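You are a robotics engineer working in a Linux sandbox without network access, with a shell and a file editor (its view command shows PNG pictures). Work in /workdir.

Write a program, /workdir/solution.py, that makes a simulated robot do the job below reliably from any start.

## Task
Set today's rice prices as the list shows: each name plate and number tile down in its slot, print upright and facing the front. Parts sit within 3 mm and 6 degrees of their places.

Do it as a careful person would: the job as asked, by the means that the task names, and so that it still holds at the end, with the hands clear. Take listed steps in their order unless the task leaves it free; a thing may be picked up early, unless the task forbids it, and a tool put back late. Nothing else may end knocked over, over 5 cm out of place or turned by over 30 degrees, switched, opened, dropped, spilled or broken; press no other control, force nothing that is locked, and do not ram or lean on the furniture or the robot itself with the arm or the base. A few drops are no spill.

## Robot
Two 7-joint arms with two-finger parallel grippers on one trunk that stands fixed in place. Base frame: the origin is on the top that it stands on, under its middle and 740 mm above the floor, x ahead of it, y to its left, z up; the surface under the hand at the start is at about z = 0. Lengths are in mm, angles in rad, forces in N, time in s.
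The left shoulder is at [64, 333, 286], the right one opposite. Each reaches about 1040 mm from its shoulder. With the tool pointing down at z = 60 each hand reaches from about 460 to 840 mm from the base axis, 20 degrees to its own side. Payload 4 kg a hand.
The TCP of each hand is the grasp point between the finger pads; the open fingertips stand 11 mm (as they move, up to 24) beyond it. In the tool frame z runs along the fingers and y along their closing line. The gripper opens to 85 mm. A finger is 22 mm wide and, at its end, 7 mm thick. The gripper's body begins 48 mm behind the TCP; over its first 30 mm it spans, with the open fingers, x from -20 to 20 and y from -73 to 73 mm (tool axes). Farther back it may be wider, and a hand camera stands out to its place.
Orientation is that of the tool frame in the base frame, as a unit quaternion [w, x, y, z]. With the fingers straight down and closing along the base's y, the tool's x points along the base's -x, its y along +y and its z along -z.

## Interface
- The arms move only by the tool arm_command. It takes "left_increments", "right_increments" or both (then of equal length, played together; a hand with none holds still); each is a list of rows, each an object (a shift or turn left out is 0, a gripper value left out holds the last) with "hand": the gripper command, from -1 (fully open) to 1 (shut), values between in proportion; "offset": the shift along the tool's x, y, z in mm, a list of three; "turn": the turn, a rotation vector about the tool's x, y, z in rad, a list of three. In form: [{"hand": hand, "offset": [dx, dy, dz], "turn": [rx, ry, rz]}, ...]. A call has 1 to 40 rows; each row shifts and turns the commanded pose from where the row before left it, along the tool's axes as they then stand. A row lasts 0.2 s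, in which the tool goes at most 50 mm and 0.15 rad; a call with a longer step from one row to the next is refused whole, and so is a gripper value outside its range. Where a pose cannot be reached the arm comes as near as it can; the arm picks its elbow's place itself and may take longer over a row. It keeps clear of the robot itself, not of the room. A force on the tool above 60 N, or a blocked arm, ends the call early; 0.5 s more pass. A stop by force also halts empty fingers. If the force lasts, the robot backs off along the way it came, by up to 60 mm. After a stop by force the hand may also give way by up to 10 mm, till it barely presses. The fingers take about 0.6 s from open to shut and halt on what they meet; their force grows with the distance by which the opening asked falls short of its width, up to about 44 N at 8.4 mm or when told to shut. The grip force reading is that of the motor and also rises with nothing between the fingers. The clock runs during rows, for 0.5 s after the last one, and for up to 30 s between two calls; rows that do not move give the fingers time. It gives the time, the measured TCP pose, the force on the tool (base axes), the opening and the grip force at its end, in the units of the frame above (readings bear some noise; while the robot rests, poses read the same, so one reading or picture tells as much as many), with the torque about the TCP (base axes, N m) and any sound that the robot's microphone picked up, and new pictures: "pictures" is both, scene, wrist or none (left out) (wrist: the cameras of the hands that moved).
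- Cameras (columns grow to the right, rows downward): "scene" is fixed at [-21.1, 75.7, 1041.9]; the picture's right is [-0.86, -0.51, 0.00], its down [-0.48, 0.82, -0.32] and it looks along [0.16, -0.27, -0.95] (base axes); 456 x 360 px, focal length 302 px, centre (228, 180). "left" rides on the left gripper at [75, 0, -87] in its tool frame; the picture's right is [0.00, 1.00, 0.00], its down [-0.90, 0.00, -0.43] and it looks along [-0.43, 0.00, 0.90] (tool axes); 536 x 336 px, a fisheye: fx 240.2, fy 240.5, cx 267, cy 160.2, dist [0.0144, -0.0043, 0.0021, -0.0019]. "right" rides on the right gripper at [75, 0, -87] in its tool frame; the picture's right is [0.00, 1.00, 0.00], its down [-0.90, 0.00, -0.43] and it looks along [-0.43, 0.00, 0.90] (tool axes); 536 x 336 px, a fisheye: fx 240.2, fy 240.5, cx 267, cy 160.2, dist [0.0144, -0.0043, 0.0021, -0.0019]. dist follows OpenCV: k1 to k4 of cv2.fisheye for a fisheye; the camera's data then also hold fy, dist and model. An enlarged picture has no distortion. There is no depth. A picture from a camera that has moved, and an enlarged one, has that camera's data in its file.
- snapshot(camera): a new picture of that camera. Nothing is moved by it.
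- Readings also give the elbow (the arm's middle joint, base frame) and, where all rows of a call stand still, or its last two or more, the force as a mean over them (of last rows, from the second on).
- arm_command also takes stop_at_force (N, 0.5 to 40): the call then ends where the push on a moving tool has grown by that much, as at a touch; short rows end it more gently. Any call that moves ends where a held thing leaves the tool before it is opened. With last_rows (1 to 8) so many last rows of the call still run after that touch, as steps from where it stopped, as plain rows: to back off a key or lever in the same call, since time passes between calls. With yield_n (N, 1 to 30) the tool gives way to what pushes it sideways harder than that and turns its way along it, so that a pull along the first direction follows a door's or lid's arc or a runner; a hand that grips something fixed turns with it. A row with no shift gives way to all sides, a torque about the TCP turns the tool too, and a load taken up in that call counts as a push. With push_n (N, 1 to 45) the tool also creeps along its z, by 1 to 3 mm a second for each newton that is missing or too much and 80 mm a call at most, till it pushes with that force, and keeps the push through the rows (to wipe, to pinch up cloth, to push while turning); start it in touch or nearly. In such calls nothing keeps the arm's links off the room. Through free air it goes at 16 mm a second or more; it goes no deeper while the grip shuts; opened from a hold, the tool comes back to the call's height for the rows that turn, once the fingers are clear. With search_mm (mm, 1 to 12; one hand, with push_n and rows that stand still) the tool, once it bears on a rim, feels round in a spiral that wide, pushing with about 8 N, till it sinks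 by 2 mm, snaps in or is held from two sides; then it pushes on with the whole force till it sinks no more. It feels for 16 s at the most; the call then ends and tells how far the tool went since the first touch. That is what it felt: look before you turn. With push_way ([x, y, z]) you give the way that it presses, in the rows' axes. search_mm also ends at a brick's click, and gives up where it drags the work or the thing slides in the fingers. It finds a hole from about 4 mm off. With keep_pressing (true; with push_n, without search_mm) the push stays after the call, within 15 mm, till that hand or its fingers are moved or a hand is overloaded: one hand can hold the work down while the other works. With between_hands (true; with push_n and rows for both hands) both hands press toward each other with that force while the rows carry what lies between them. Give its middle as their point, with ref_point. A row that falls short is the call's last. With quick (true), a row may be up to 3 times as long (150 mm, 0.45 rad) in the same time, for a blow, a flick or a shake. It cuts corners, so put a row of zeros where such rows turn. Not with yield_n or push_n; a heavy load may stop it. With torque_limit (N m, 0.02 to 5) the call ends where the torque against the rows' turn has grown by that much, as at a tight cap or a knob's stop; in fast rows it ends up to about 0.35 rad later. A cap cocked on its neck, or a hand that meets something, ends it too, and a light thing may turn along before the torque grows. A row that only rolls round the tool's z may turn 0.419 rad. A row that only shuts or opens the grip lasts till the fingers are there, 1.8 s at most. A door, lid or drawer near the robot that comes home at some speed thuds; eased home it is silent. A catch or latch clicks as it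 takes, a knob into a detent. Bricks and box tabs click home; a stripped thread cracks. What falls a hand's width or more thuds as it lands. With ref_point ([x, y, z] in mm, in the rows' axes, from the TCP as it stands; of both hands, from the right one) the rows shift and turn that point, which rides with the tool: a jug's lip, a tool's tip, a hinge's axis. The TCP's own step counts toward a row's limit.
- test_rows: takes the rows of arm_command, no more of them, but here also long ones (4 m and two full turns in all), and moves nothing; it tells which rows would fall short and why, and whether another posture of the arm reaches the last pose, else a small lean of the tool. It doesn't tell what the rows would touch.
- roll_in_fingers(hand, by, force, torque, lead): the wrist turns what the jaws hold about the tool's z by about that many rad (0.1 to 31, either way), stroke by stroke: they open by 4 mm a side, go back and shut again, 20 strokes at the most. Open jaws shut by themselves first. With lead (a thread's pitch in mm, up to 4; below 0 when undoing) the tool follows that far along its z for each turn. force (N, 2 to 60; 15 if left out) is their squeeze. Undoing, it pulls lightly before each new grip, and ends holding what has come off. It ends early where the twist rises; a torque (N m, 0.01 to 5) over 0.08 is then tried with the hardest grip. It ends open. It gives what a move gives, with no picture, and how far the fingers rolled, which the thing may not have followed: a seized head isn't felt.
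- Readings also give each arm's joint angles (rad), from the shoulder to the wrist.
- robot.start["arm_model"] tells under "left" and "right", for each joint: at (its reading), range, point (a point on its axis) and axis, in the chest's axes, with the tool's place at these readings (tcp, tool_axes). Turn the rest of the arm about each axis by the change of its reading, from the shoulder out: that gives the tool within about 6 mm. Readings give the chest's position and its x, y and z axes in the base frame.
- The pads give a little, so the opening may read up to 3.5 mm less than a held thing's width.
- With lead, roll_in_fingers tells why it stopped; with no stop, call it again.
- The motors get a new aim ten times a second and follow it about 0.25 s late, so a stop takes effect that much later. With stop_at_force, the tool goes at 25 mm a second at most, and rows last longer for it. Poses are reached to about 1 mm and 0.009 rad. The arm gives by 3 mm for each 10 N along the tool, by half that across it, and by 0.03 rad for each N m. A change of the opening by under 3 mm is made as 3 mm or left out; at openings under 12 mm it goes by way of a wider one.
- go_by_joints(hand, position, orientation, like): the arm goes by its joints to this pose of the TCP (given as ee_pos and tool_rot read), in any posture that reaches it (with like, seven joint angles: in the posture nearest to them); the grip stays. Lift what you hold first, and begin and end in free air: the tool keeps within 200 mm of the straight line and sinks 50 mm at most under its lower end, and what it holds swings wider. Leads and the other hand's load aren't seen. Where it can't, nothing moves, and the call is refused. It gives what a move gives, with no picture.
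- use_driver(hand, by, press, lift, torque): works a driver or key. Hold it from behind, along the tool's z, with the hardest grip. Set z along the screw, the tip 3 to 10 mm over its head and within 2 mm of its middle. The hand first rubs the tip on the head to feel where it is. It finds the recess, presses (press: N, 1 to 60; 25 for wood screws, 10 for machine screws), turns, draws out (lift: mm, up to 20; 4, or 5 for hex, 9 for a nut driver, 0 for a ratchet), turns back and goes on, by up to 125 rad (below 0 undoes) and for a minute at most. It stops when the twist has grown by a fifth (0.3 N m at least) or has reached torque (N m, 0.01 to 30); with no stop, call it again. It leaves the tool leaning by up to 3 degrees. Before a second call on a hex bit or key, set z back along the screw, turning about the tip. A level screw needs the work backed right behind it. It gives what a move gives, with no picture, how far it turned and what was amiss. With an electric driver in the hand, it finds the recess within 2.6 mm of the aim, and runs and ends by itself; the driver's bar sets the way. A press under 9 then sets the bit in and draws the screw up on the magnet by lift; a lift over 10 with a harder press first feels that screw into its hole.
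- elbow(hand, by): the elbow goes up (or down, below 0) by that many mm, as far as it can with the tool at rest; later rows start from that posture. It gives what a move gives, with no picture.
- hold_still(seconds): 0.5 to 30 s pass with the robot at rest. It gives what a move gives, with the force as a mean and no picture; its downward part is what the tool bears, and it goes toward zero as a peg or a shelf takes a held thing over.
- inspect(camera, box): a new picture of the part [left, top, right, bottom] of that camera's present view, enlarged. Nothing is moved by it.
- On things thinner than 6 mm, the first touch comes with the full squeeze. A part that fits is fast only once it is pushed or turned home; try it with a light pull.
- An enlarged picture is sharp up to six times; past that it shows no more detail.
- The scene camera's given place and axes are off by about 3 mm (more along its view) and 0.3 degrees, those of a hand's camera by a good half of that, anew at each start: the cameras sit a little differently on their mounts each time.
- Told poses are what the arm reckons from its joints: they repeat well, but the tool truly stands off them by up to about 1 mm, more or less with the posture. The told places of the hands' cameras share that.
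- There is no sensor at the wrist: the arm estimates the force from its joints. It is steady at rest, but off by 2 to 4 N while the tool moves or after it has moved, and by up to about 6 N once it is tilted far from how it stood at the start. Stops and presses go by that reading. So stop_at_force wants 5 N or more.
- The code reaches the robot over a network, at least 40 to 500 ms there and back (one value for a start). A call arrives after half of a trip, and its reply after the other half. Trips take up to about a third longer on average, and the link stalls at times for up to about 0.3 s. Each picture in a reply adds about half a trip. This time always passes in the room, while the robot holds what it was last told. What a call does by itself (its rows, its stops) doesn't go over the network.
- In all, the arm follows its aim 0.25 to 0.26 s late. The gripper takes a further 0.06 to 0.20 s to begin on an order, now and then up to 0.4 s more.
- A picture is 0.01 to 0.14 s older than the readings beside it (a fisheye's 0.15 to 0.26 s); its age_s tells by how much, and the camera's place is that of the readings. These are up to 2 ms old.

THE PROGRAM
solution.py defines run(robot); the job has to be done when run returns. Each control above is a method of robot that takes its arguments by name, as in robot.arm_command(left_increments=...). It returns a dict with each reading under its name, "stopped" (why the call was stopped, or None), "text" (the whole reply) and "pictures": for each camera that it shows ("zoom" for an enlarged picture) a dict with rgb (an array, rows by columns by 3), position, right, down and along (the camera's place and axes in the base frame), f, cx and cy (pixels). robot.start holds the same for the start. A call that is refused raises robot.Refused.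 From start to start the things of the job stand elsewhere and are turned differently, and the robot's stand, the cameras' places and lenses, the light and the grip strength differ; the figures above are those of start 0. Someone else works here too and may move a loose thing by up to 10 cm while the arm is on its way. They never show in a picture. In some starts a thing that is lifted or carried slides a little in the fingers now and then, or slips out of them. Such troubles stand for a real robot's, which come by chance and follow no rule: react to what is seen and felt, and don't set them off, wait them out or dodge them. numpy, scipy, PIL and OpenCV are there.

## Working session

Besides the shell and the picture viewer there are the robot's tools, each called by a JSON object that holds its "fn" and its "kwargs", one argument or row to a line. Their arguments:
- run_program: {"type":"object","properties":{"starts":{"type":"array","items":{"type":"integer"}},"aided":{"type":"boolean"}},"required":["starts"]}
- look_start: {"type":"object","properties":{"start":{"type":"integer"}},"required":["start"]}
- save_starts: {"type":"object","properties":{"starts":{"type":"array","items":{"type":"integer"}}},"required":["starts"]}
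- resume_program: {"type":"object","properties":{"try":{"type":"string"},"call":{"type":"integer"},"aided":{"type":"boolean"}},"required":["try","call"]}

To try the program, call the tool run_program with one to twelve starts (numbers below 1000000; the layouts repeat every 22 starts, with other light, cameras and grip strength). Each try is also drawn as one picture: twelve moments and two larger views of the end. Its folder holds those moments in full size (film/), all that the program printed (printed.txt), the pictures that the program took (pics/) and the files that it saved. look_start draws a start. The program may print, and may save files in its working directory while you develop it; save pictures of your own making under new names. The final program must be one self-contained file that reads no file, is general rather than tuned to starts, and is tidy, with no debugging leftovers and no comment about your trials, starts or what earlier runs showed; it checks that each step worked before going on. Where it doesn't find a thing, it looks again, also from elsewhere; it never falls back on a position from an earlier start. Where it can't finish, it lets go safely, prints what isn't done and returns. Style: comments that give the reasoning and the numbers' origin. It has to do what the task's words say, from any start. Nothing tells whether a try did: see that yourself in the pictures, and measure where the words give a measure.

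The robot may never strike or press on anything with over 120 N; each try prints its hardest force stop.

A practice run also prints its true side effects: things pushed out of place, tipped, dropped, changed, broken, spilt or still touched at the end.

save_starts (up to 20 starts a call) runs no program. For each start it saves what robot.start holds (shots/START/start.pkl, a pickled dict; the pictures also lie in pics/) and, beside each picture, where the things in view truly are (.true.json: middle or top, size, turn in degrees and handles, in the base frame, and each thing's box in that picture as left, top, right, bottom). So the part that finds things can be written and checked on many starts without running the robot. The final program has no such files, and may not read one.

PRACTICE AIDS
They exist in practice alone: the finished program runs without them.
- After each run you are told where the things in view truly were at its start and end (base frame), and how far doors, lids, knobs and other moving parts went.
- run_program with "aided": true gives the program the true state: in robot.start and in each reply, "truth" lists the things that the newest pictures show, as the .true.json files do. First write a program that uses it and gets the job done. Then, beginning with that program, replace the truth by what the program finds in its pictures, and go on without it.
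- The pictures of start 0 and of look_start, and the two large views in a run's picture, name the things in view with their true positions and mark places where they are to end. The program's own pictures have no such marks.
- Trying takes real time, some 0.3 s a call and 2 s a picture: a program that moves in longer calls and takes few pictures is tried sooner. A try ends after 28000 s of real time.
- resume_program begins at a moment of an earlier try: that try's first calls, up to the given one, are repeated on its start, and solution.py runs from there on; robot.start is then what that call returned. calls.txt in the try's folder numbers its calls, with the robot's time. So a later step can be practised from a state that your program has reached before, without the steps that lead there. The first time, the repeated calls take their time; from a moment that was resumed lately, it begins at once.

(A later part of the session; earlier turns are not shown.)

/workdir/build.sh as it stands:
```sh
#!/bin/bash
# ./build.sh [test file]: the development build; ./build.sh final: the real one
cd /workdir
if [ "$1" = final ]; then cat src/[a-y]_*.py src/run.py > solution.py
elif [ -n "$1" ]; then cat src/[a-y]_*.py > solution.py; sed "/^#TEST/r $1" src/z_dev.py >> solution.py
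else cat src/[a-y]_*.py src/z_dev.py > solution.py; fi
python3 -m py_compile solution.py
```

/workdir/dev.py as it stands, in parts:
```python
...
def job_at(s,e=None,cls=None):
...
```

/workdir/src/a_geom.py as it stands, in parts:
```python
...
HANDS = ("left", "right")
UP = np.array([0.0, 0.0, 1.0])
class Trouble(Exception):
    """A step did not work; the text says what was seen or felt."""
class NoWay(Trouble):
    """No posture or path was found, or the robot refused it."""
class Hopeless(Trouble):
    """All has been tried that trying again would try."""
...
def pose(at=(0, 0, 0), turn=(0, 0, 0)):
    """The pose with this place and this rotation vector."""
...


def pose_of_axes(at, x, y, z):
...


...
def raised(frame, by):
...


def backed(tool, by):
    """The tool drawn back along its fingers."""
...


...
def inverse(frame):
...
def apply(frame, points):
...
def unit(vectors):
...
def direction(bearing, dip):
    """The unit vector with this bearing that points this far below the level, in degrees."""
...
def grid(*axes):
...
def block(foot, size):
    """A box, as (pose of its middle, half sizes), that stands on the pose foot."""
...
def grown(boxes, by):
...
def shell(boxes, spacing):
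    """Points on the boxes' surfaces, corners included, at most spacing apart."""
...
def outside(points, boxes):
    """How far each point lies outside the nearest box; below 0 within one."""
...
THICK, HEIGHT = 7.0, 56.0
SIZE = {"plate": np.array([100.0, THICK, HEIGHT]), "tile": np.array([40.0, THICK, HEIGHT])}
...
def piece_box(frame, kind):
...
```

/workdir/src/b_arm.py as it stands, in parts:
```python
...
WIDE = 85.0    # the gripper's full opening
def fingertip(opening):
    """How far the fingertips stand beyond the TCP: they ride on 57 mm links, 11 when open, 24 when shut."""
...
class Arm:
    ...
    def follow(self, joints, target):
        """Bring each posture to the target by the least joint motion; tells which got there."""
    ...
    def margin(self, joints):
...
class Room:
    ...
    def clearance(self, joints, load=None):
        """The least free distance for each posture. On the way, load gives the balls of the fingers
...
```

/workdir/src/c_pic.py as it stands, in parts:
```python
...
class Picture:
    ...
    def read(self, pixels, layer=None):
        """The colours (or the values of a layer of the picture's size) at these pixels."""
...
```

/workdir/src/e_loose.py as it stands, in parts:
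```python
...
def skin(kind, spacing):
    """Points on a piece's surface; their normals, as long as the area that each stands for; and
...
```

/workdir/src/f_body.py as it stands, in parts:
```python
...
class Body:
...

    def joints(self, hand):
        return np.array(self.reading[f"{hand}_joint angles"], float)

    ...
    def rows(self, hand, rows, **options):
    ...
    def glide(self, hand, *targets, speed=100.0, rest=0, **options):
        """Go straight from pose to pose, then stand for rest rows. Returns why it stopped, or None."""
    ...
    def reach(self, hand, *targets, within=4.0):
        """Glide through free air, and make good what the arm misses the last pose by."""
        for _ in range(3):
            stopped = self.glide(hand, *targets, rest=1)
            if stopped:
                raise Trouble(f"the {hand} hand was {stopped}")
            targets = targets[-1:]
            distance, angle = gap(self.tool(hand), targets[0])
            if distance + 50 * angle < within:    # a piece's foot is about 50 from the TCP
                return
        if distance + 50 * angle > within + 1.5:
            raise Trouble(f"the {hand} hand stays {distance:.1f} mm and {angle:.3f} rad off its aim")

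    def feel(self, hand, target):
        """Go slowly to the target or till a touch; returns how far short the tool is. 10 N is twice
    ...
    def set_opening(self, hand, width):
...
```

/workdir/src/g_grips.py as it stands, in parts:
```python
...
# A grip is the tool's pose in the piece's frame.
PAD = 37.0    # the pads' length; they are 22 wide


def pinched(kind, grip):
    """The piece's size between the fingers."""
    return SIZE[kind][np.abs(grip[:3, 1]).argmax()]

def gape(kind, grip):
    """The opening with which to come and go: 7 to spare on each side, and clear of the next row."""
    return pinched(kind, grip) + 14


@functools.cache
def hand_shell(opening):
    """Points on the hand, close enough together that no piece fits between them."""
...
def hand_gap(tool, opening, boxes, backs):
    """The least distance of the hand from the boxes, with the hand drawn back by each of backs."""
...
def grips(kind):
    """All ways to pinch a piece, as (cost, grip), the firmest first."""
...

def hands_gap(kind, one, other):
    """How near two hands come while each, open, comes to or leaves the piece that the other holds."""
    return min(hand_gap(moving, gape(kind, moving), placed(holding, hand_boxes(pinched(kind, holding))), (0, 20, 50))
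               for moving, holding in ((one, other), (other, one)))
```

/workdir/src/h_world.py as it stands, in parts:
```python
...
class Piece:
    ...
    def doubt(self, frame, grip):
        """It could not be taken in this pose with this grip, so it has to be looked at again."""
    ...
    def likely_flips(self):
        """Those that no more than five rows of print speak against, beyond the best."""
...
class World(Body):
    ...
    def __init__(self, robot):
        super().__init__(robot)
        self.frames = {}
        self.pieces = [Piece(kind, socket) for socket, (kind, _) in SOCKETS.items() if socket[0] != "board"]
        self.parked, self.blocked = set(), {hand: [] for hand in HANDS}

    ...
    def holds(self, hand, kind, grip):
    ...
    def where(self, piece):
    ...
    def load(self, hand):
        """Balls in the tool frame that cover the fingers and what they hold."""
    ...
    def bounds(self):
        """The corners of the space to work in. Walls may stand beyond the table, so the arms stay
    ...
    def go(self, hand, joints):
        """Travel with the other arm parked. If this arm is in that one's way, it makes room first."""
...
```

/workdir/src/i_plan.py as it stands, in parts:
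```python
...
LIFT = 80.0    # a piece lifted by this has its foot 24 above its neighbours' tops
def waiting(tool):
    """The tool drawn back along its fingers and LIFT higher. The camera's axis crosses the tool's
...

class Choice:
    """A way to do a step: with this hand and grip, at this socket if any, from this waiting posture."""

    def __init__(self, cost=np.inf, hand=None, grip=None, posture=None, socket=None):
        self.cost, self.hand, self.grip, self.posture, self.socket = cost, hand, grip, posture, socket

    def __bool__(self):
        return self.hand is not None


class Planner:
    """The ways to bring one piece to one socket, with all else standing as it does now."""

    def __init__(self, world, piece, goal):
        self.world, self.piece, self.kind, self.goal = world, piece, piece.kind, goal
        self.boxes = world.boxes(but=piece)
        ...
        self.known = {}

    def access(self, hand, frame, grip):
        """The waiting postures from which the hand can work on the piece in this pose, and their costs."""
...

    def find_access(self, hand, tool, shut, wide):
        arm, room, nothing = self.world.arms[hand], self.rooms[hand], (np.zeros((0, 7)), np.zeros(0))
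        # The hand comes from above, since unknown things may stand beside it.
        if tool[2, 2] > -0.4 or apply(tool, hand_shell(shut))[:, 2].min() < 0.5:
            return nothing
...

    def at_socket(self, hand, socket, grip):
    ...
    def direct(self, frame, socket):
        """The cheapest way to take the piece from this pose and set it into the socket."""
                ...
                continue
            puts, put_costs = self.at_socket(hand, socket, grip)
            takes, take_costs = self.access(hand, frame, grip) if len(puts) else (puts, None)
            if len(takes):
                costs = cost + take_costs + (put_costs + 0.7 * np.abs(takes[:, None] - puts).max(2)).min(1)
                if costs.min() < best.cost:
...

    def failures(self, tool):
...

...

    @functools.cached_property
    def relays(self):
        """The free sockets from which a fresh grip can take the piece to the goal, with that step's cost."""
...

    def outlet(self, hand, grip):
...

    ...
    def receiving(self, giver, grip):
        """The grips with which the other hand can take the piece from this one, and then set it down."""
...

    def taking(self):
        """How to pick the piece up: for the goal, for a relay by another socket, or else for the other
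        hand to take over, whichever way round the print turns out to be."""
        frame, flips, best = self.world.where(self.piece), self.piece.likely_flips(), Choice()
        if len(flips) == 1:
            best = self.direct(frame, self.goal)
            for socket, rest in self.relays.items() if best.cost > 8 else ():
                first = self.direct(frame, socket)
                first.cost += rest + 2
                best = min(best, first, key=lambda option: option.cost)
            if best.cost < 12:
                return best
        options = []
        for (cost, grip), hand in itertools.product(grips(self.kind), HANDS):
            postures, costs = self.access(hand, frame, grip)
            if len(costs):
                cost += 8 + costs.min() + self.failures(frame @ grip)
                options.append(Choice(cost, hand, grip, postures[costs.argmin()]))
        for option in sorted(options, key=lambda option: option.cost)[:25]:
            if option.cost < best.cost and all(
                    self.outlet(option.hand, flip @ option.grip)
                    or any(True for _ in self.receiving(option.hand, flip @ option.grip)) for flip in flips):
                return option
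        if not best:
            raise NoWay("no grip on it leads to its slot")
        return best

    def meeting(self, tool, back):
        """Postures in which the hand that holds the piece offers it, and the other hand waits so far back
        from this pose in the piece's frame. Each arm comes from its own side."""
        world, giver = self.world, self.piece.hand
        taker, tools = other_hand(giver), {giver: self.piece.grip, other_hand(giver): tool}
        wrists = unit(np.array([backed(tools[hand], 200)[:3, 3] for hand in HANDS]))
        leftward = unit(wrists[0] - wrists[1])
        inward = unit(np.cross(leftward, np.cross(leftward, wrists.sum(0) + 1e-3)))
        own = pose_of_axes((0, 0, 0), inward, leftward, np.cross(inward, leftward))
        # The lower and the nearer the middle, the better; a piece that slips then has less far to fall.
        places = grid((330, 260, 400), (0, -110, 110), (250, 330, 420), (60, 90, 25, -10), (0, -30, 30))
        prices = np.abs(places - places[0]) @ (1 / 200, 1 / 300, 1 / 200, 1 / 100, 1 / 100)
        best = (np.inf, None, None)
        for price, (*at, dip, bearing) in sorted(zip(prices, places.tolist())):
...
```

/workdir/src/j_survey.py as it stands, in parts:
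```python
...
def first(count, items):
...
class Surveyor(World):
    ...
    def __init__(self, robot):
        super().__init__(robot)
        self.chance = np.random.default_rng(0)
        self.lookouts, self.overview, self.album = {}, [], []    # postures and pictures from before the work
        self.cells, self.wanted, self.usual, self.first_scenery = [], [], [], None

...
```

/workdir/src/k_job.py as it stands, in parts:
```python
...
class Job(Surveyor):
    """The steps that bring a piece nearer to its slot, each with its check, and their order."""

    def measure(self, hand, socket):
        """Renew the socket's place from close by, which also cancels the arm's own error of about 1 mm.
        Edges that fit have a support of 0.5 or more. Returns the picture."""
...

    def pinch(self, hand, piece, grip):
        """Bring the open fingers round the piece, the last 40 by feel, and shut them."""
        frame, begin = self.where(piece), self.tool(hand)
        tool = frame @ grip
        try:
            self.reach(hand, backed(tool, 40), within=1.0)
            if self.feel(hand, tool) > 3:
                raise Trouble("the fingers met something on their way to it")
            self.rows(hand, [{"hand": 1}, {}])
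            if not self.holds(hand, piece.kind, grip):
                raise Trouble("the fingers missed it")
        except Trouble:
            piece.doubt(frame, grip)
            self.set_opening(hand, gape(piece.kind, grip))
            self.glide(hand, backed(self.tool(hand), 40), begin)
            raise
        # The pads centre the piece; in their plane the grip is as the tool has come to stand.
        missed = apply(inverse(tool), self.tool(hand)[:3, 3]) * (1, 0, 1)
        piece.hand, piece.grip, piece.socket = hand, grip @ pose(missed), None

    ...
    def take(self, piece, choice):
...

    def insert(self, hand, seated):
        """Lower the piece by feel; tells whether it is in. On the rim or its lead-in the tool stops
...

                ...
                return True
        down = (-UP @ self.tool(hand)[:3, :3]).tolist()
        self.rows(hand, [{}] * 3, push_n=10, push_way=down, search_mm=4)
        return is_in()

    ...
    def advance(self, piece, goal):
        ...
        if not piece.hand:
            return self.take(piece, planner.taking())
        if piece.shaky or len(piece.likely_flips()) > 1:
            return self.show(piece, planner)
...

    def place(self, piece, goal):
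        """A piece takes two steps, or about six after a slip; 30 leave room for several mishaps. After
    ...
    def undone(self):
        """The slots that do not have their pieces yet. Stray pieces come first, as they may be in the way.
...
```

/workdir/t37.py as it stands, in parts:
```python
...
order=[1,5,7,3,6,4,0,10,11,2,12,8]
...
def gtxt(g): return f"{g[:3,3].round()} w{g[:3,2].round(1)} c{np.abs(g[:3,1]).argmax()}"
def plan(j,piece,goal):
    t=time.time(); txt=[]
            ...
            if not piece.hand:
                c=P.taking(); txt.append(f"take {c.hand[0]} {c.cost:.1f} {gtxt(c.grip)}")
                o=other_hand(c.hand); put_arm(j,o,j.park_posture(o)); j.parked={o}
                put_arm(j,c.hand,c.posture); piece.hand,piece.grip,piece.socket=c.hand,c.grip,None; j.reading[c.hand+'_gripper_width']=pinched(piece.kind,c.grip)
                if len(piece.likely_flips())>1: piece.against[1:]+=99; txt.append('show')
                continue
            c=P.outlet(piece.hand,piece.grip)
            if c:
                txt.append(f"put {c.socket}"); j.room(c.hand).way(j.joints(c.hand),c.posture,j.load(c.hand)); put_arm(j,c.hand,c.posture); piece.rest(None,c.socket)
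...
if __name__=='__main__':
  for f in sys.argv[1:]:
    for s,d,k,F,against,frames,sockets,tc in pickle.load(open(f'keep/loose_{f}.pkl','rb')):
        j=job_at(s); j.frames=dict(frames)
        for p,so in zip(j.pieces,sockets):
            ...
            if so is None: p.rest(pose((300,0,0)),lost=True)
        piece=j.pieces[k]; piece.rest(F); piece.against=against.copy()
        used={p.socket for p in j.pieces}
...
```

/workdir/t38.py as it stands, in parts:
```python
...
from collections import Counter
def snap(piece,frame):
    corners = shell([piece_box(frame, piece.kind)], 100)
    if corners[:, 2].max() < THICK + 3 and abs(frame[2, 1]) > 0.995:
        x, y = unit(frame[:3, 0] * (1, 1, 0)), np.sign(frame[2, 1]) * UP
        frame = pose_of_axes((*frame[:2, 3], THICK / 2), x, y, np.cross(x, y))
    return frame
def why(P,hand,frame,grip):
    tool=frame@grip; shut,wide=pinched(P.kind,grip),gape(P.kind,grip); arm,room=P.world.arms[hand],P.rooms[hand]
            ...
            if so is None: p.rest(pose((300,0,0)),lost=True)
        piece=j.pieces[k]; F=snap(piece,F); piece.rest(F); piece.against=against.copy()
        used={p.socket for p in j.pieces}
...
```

View /workdir/view/a.png

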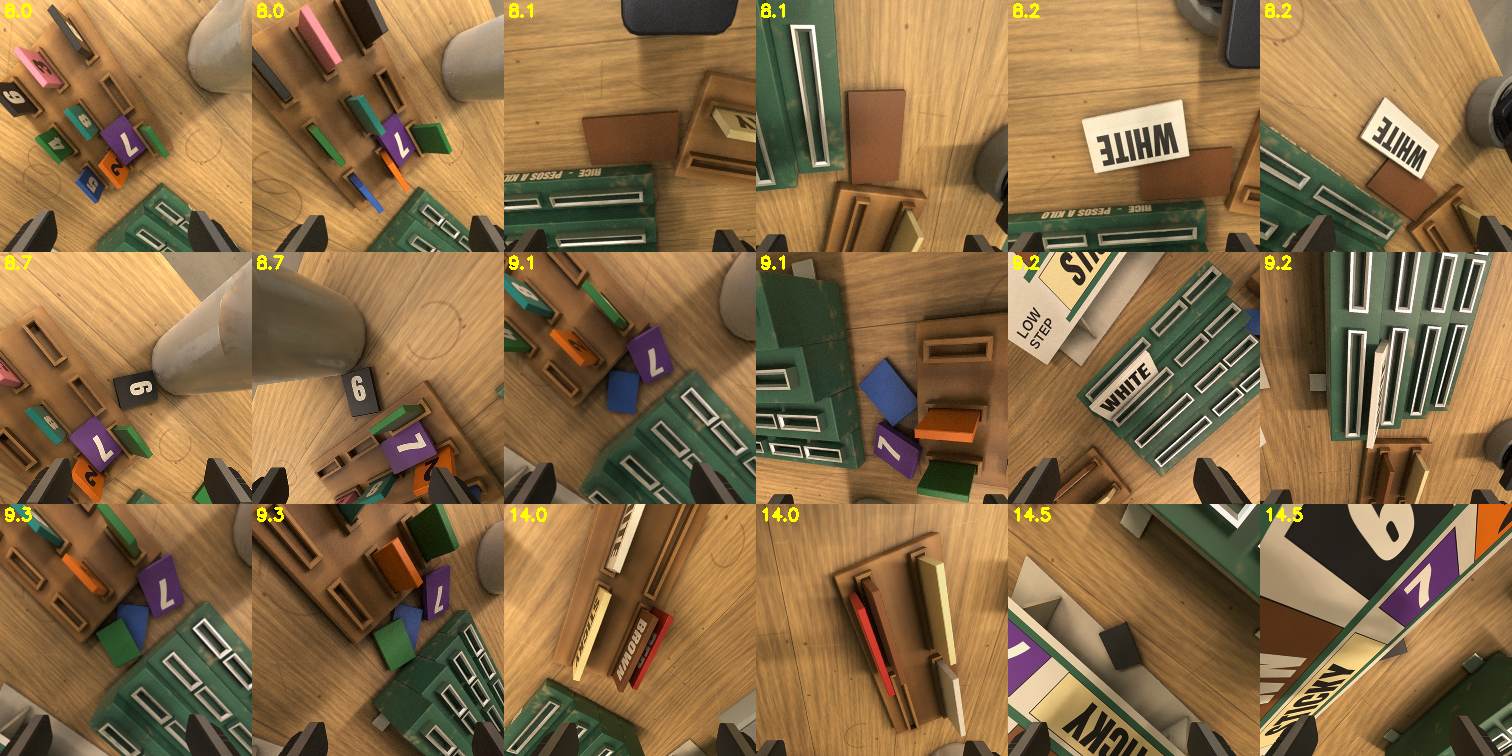

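```bash
cd /workdir && cat > ed.py <<'EOF'
def edit(p,old,new):
    p='/workdir/src/'+p; s=open(p).read(); assert s.count(old)==1,(p,old[:60],s.count(old)); open(p,'w').write(s.replace(old,new))
def between(p,a,b,new):
    p='/workdir/src/'+p; s=open(p).read(); i=s.index(a); k=s.index(b,i) if b else len(s); open(p,'w').write(s[:i]+new+s[k:])
EOF
python3 - <<'EOF'
from ed import *
edit('g_grips.py','''def hands_gap(kind, one, other):''','''def makeshift_grips(kind, frame, chance):
    """Random grips from above, as (cost, grip), for a piece in a tight place. The pads' tips lie somewhere
    on the sides to be pinched; 70 square mm of a pad, a strip 3 mm deep, is the least that may hold."""
    half, found = SIZE[kind] / 2, []
    pad = grid(np.arange(-10, 11, 2), [0], 0.5 - np.arange(1, PAD + 1))    # from the tip's middle; 2 square mm each
    for closing in np.eye(3)[half < WIDE / 2]:
        down = -frame[2, :3] + chance.normal(size=(400, 3)) * chance.random((400, 1)) * 0.6
        for way, tip in zip(unit(down * (1 - closing)), chance.uniform(-half, half, (400, 3)) * (1 - closing)):
            side = closing * chance.choice((-1, 1))
            grip = pose_of_axes(tip, np.cross(side, way), side, way)
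            touching = [point for point in apply(grip, pad) if np.all(np.abs(point) < half)]
            if 2 * len(touching) > 70:
                cost = 3 + 300 / len(touching) + np.linalg.norm(np.mean(touching, axis=0)) / 30
                found.append((cost, backed(grip, fingertip(2 * half @ closing))))
    return [(cost, grip) for cost, grip in found
            if hand_gap(grip, pinched(kind, grip) + TIGHT, [piece_box(np.eye(4), kind)], [0]) > 2]


def hands_gap(kind, one, other):''')
between('g_grips.py','def gape(kind, grip):','@functools.cache\ndef hand_shell','''def gape(kind, grip):
    return pinched(kind, grip) + ROOMY


''')
edit('g_grips.py','''PAD = 37.0    # the pads' length; they are 22 wide
''','''PAD = 37.0    # the pads' length; they are 22 wide
# How much wider than the piece the fingers come and go: as much as the next row allows, or where room
# is short, twice the 2 mm by which a place may be off on each side.
ROOMY, TIGHT = 14.0, 8.0
''')

between('i_plan.py','class Choice:','class Planner:','''class Choice:
    """A way to do a step: with this hand and grip, from this waiting posture, at this socket if any,
    and with so much play between fingers and piece."""

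    def __init__(self, cost=np.inf, hand=None, grip=None, posture=None, socket=None, play=ROOMY):
        self.cost, self.hand, self.grip, self.posture, self.socket, self.play = cost, hand, grip, posture, socket, play

    def __bool__(self):
        return self.hand is not None


''')
between('i_plan.py','    def access(self, hand, frame, grip):','    def find_access','''    def access(self, hand, frame, grip, play=ROOMY):
        """The waiting postures from which the hand can work on the piece in this pose, and their costs."""
        key, shut = (hand, (frame @ grip).tobytes()), pinched(self.kind, grip)
        if key not in self.known:
            self.known[key] = self.find_access(hand, frame @ grip, shut, shut + play)
        return self.known[key]

''')
edit('i_plan.py','''[:, 2].min() < 0.5:''','''[:, 2].min() < 0:''')
edit('i_plan.py','''            puts, put_costs = self.at_socket(hand, socket, grip)
            takes, take_costs = self.access(hand, frame, grip) if len(puts) else (puts, None)
            if len(takes):''','''            takes, take_costs = self.access(hand, frame, grip)
            puts, put_costs = self.at_socket(hand, socket, grip) if len(takes) else (takes, None)
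            if len(puts):''')
between('i_plan.py','    def taking(self):','    def meeting(','''    def taking(self):
        """How to pick the piece up: for the goal, for a relay by another socket, or else in any way from
        which it gets there. The last ways cost 8 more, as they take several steps."""
        frame, best = self.world.where(self.piece), Choice()
        if len(self.piece.likely_flips()) == 1:
            best = self.direct(frame, self.goal)
            for socket, rest in self.relays.items() if best.cost > 8 else ():
                relayed = self.direct(frame, socket)
                relayed.cost += rest + 2
                best = min(best, relayed, key=lambda option: option.cost)
        if best.cost > 12:
            best = self.indirect(frame, grips(self.kind), ROOMY, best)
        if best.cost > 18:
            best = self.indirect(frame, makeshift_grips(self.kind, frame, self.world.chance), TIGHT, best)
        return best

    def indirect(self, frame, offered, play, best):
        """The cheapest of the offered grips, if it beats best, from which the piece gets to a socket or into
        the other hand, whichever way round its print turns out to be."""
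        options = []
        for (cost, grip), hand in itertools.product(offered, HANDS):
            postures, costs = self.access(hand, frame, grip, play)
            if len(costs):
                cost += 8 + costs.min() + self.failures(frame @ grip)
                options.append(Choice(cost, hand, grip, postures[costs.argmin()], play=play))
        for option in sorted(options, key=lambda option: option.cost)[:25]:
            held = [flip @ option.grip for flip in self.piece.likely_flips()]
            if option.cost < best.cost and all(self.outlet(option.hand, grip) or any(
                    True for _ in self.receiving(option.hand, grip)) for grip in held):
                return option
        return best

    def shifts(self, frame):
        """Level shifts, the best first, along which the piece at most rubs on things and which gain it room.
        With 50 all round any grip fits."""
        posts = [block(pose((*arm.column[0, :2], 0)), (170, 170, 300)) for arm in self.world.arms.values()]
        posts.append(block(pose(), (170, 170, 300)))    # the hand needs more room at the arms' and the mast's feet
        box = piece_box(frame, self.kind)
        core, outline = shell(grown([box], -2.5), 7), shell([box], 15)
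        rubbing = min(outside(core, self.boxes).min() - 0.5, 0)
        low, high = self.world.bounds()

        def room(shift):
            return np.minimum(outside(outline + shift, self.boxes + posts), 50).mean()

        gains = []
        for bearing in range(0, 360, 10):
            for length in range(5, 181, 5):
                shift = length * direction(bearing, 0)
                x, y = (frame[:3, 3] + shift)[:2]
                if outside(core + shift, self.boxes).min() < rubbing or not (60 < x < high[0] and low[1] + 90 < y < high[1] - 90):
                    break
                if length % 30 == 0:
                    gains.append((room(shift) - room(0) - length / 25, shift))
        return [shift for gain, shift in sorted(gains, key=lambda option: -option[0]) if gain > 2]

    def dragging(self):
        """How the shut fingertips can press on top of the piece and drag it: a choice and a shift."""
        frame, chance = self.world.where(self.piece), self.world.chance
        points, normals, _ = skin(self.kind, 7)
        normals = unit(normals) @ frame[:3, :3].T
        tops = np.flatnonzero(normals[:, 2] > 0.65)
        options = []
        for top in chance.choice(tops, 150) if len(tops) else ():
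            lean, point = chance.normal(size=3) * (0.4, 0.4, 0), points[top] * np.where(SIZE[self.kind] > THICK, 0.6, 1)
            tool = pose(apply(frame, point), lean) @ pose(turn=(0, 0, chance.uniform(0, 2 * np.pi))) @ pose(turn=(0, np.pi, 0))
            corner = np.abs(normals[top] @ tool[:3, :2]) @ (11, 7)    # the tips' lowest corner is what touches
            tool = pose(corner * normals[top]) @ backed(tool, fingertip(0))
            for hand in HANDS:
                postures, costs = self.find_access(hand, tool, 0, 0)
                if len(costs):
                    cost = costs.min() + np.linalg.norm(point) / 8
                    options.append(Choice(cost, hand, inverse(frame) @ tool, postures[costs.argmin()]))
        options.sort(key=lambda option: option.cost)
        for shift, option in itertools.product(self.shifts(frame)[:40], options[:15]):
            arm, joints = self.world.arms[option.hand], option.posture[None]
            track = [pose(part * shift) @ frame @ option.grip for part in np.linspace(0, 1, 10)]
            for tool in track + [waiting(track[-1])]:
                joints, there = arm.follow(joints, tool)
                if not (there[0] and arm.margin(joints)[0] > 0.03 and self.rooms[option.hand].clearance(joints)[0] > 4
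                        and hand_gap(tool, 0, self.boxes, (0, 30)) > 1):
                    break
            else:
                return option, shift
        raise NoWay("no grip gets at it, and it cannot be dragged out")

''')
edit('j_survey.py','''        self.chance = np.random.default_rng(0)
        self.lookouts''','''        self.lookouts''')
edit('h_world.py','''        self.frames = {}
''','''        self.frames, self.chance = {}, np.random.default_rng(0)
''')

between('k_job.py','    def pinch(self, hand, piece, grip):','        # The pads centre the piece','''    def pinch(self, hand, piece, grip):
        """Bring the open fingers round the piece, by feel and lined up anew 40 before it, and shut them."""
        frame, begin, opening = self.where(piece), self.tool(hand), self.opening(hand)
        tool = frame @ grip
        try:
            for back in (40, 0):
                if self.feel(hand, backed(tool, back)) > 3:
                    raise Trouble("the fingers met something on their way to it")
                if back:
                    self.reach(hand, backed(tool, back), within=1.0)
            self.rows(hand, [{"hand": 1}, {}])
            if not self.holds(hand, piece.kind, grip):
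                raise Trouble("the fingers missed it")
        except Trouble:
            piece.doubt(frame, grip)
            self.set_opening(hand, opening)
            self.glide(hand, backed(self.tool(hand), 40), begin)
            raise
''')
edit('k_job.py','''        self.set_opening(hand, gape(piece.kind, grip))
        self.go(hand, choice.posture)
        if not self.is_there''','''        self.set_opening(hand, pinched(piece.kind, grip) + choice.play)
        self.go(hand, choice.posture)
        if not self.is_there''')
edit('k_job.py','''    def insert(self, hand, seated):''','''    def drag(self, piece, choice, shift):
        """Press on the piece and draw it along. 8 N is twice the force reading's drift."""
        hand, frame = choice.hand, self.where(piece)
        self.set_opening(hand, 0)
        self.go(hand, choice.posture)
        piece.rest(frame, lost=True)
        try:
            if self.feel(hand, backed(frame @ choice.grip, -2)) > 8:
                raise Trouble("the fingers met something on their way to it")
            piece.frame = pose(shift) @ frame
            self.glide(hand, self.tool(hand), pose(shift) @ self.tool(hand), speed=30, push_n=8, push_way=self.down(hand))
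        finally:
            self.glide(hand, backed(self.tool(hand), 30), waiting(self.tool(hand)))

    def insert(self, hand, seated):''')
edit('k_job.py','''        down = (-UP @ self.tool(hand)[:3, :3]).tolist()
        self.rows(hand, [{}] * 3, push_n=10, push_way=down, search_mm=4)''','''        self.rows(hand, [{}] * 3, push_n=10, push_way=self.down(hand), search_mm=4)''')
edit('f_body.py','''    def joints(self, hand):''','''    def down(self, hand):
        """The way down, in the tool's axes."""
        return (-self.tool(hand)[2, :3]).tolist()

    def joints(self, hand):''')
edit('k_job.py','''            return self.take(piece, planner.taking())
''','''            choice = planner.taking()
            if choice:
                return self.take(piece, choice)
            # One that lies on top of something would fall if dragged; it waits for its neighbours to go first.
            if piece.socket or (self.rounds == 0 and piece.frame[2, 3] > 20):
                raise Hopeless("no grip gets at it")
            return self.drag(piece, *planner.dragging())
''')
edit('k_job.py','''        for _ in range(3):
            for piece, goal in self.undone():''','''        for self.rounds in range(4):
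            for piece, goal in self.undone():''')
edit('k_job.py','''    """The steps that bring a piece nearer to its slot, each with its check, and their order."""
''','''    """The steps that bring a piece nearer to its slot, each with its check, and their order."""

    rounds = 0    # how often the list has been gone through
''')
EOF
./build.sh && python3 - <<'EOF'
s=open('/workdir/t37.py').read()
s=s.replace("c=P.taking(); txt","""c=P.taking()
                if not c:
                    c,shift=P.dragging(); T=j.where(piece)@c.grip; txt.append(f"DRAG {c.hand[0]} {c.cost:.1f} way {T[:3,2].round(1)} by {shift.round()}"); F=pose(shift)@piece.frame
                    if F[2,3]>6:
                        break
                    piece.rest(F); continue
                txt""").replace("piece.rest(F); piece.against","F=snap(piece,F); piece.rest(F); piece.against").replace("def plan(","""def snap(piece,frame):
    corners = shell([piece_box(frame, piece.kind)], 100)
    if corners[:, 2].max() < THICK + 3 and abs(frame[2, 1]) > 0.995:
        x, y = unit(frame[:3, 0] * (1, 1, 0)), np.sign(frame[2, 1]) * UP
        frame = pose_of_axes((*frame[:2, 3], THICK / 2), x, y, np.cross(x, y))
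    return frame
def plan(""").replace("        j=job_at(s); j.frames","        if ONLY and f'{s}.{d}' not in ONLY: continue\n        j=job_at(s); j.frames").replace("for f in sys.argv[1:]:","ONLY=sys.argv[2:]\n  for f in sys.argv[1].split(','):")
open('/workdir/t37.py','w').write(s)
EOF
OMP_NUM_THREADS=1 timeout 560 python3 t37.py 8,13 8.0 8.1 8.2 8.7 14.0 > /tmp/p8.txt 2>&1 & OMP_NUM_THREADS=1 timeout 560 python3 t37.py 8,13 9.1 9.2 9.3 13.3 14.5 > /tmp/p13.txt 2>&1; wait; cat /tmp/p8.txt /tmp/p13.txt
```

```text
8 0 tile [ 223. -345.   30.] up [ 0.3 -1.   0. ] 1 take l 19.3 [  3. -17.   0.] w[-0.2  1.   0. ] c2 | over(0) [-27.   0.  17.] w[ 0.9 -0.  -0.5] c1 | put ('board', 1) 12s
8 1 plate [181. -24.   4.] up [ 0.  1. -0.] 2 take r 19.7 [35. 18.  0.] w[-0. -1.  0.] c2 | show | over(0) [-1.  0. 20.] w[ 0.2 -0.  -1. ] c1 | put ('board', 3) 4s
8 2 plate [139. -77.   7.] up [-0.  -1.   0.2] 1 take l 17.7 [ 25. -19.   0.] w[0. 1. 0.] c2 | over(0) [-4.  0. 18.] w[ 0.6 -0.  -0.8] c1 | put ('board', 6) 3s
8 7 tile [ 135. -353.    4.] up [-0. -1.  0.] 1 FAIL no grip gets at it, and it cannot be dragged out 10s
14 0 plate [247.  72.  48.] up [-0. -0.  1.] 1 DRAG r 3.8 way [-0.4  0.  -0.9] by [56. 21. -0.] 13s
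9 1 tile [ 243. -367.    4.] up [ 0.  1. -0.] 2 DRAG r 3.1 way [-0.4  0.2 -0.9] by [120.   0.  -0.] | take r 12.8 [ 0. 17. -0.] w[ 0. -1.  0.] c2 | show | over(0) [-27.   0.  17.] w[ 0.9 -0.  -0.5] c1 | put ('board', 7) 25s
9 2 plate [ 296. -135.   97.] up [-0.  -0.3  0.9] 1 take l 16.2 [-15.   0.  45.] w[ 0.  0. -1.] c1 | put ('board', 6) 11s
9 3 tile [ 269. -363.   10.] up [ 0.  1. -0.] 2 take l 16.2 [ 0. 20. -0.] w[ 0.  -1.  -0.1] c0 | show | over(0) [ 0.  0. 20.] w[ 0.  0. -1.] c1 | put ('board', 8) 18s
13 3 plate [224. 517.   4.] up [0. 1. 0.] 2 take l 12.9 [ 5. 20.  0.] w[-0.3 -1.   0. ] c2 | show | over(0) [40.  0. 18.] w[-0.8 -0.  -0.6] c1 | put ('board', 0) 6s
14 5 tile [ 524. -189.    8.] up [-0.  1.  0.] 2 FAIL no grip gets at it, and it cannot be dragged out 11s
```

```bash
cd /workdir && cat > t40.py <<'EOF'
from t38 import *
def state(case):
  for f in (8,13):
    for s,d,k,F,against,frames,sockets,tc in pickle.load(open(f'keep/loose_{f}.pkl','rb')):
        if f'{s}.{d}'!=case: continue
        j=job_at(s); j.frames=dict(frames)
        for p,so in zip(j.pieces,sockets):
            p.socket=so
            if so is None: p.rest(pose((300,0,0)),lost=True)
        piece=j.pieces[k]; F=snap(piece,F); piece.rest(F); piece.against=against.copy()
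        return j,piece,F
def why2(P,hand,tool):
    arm,room=P.world.arms[hand],P.rooms[hand]
    if tool[2,2]>-0.4: return 'dir'
    if apply(tool, hand_shell(0))[:, 2].min() < 0: return 'table'
    if hand_gap(tool, 0, P.boxes, (0, 12, 35, 70))<0.3: return 'spare'
    down=arm.postures(tool)
    if not len(down): return 'ik'
    free=room.clearance(down); good=np.ones(len(down),bool)
    if free.max()<=4: return 'room0'
    for target in (raised(tool, LIFT), waiting(tool)):
        joints, there = arm.follow(down, target)
        good &= there & (arm.margin(joints) > 0.03) & (np.abs(joints - down).max(1) < 0.9); free=np.minimum(free,room.clearance(joints))
    if not good.any(): return 'follow'
    if not (good&(free>4)).any(): return 'room'
    if min(hand_gap(raised(tool, up), 0, P.boxes, [0]) for up in (0, 25, 60)) < 0: return 'lift'
    return 'OK'
if __name__=='__main__':
  for case in sys.argv[1:]:
    j,piece,F=state(case); P=Planner(j,piece,('board',4))
    print(case,[s[:2].round() for s in P.shifts(F)[:12]],'gap to boxes',outside(shell([piece_box(F,piece.kind)],5),P.boxes).min(), apply(inverse(j.frames['list']),F[:3,3]))
    rng=np.random.default_rng(0); C={h:Counter() for h in HANDS}; ok=[]
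    for n in range(400):
        lean=rng.normal(size=3)*(0.5,0.5,0)
        tool=pose(F[:3,3]+(0,0,3.5),lean)@pose(turn=(0,0,rng.uniform(0,6.3)))@pose(turn=(0,np.pi,0))
        tool=pose(np.abs(tool[2,:2])@(11,7)*UP)@backed(tool,fingertip(0))
        for h in HANDS:
            w=why2(P,h,tool); C[h][w]+=1
            if w in('OK','lift','room'): ok.append((h[0],w,tool[:3,2].round(1)))
    print(C); print(ok[:12])
EOF
OMP_NUM_THREADS=1 python3 t40.py 8.7 14.5
```

```text
8.7 [array([ -62., -169.]), array([  0., 180.]), array([ -51., -141.]), array([-31., 177.]), array([ -31., -177.]), array([-62., 169.]), array([ 31., 177.]), array([ -41., -113.]), array([ 26., 148.]), array([ -26., -148.]), array([ -60., -104.]), array([  0., 150.])] gap to boxes 1.934694778247362 [ 167.2  -469.69    3.58]
{'left': Counter({'room0': 136, 'ik': 116, 'spare': 108, 'dir': 24, 'table': 14, 'OK': 1, 'room': 1}), 'right': Counter({'ik': 228, 'spare': 108, 'dir': 24, 'table': 14, 'OK': 12, 'room0': 10, 'room': 4})}
[('r', 'OK', array([-0.4,  0.4, -0.8])), ('r', 'room', array([-0.1,  0.8, -0.6])), ('l', 'OK', array([-0.4, -0. , -0.9])), ('r', 'OK', array([-0.3,  0.6, -0.8])), ('r', 'OK', array([-0.1,  0.7, -0.7])), ('r', 'OK', array([ 0. ,  0.7, -0.7])), ('r', 'OK', array([-0.5,  0.4, -0.8])), ('r', 'room', array([-0.2,  0.6, -0.8])), ('r', 'OK', array([-0.2,  0.6, -0.8])), ('r', 'room', array([-0.1,  0.8, -0.6])), ('r', 'OK', array([-0.2,  0.6, -0.7])), ('r', 'OK', array([-0.2,  0.6, -0.8]))]
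14.5 [array([-69.,  58.]), array([-59.,  10.]), array([-60.,   0.]), array([-58.,  69.]), array([-56.,  21.]), array([-59., -10.]), array([-60., 104.]), array([-75., 130.]), array([-56., -21.]), array([-77.,  92.]), array([-52.,  30.]), array([-62., 169.])] gap to boxes 0.034349486949199814 [ 21.03 -98.8    7.71]
{'left': Counter({'spare': 359, 'dir': 24, 'table': 11, 'lift': 6}), 'right': Counter({'spare': 359, 'dir': 24, 'table': 11, 'lift': 6})}
[('l', 'lift', array([ 0.5, -0.2, -0.8])), ('r', 'lift', array([ 0.5, -0.2, -0.8])), ('l', 'lift', array([ 0.5, -0.1, -0.9])), ('r', 'lift', array([ 0.5, -0.1, -0.9])), ('l', 'lift', array([ 0.3, -0.3, -0.9])), ('r', 'lift', array([ 0.3, -0.3, -0.9])), ('l', 'lift', array([ 0.6,  0. , -0.8])), ('r', 'lift', array([ 0.6,  0. , -0.8])), ('l', 'lift', array([ 0.6, -0.3, -0.8])), ('r', 'lift', array([ 0.6, -0.3, -0.8])), ('l', 'lift', array([ 0.5, -0.1, -0.9])), ('r', 'lift', array([ 0.5, -0.1, -0.9]))]
```

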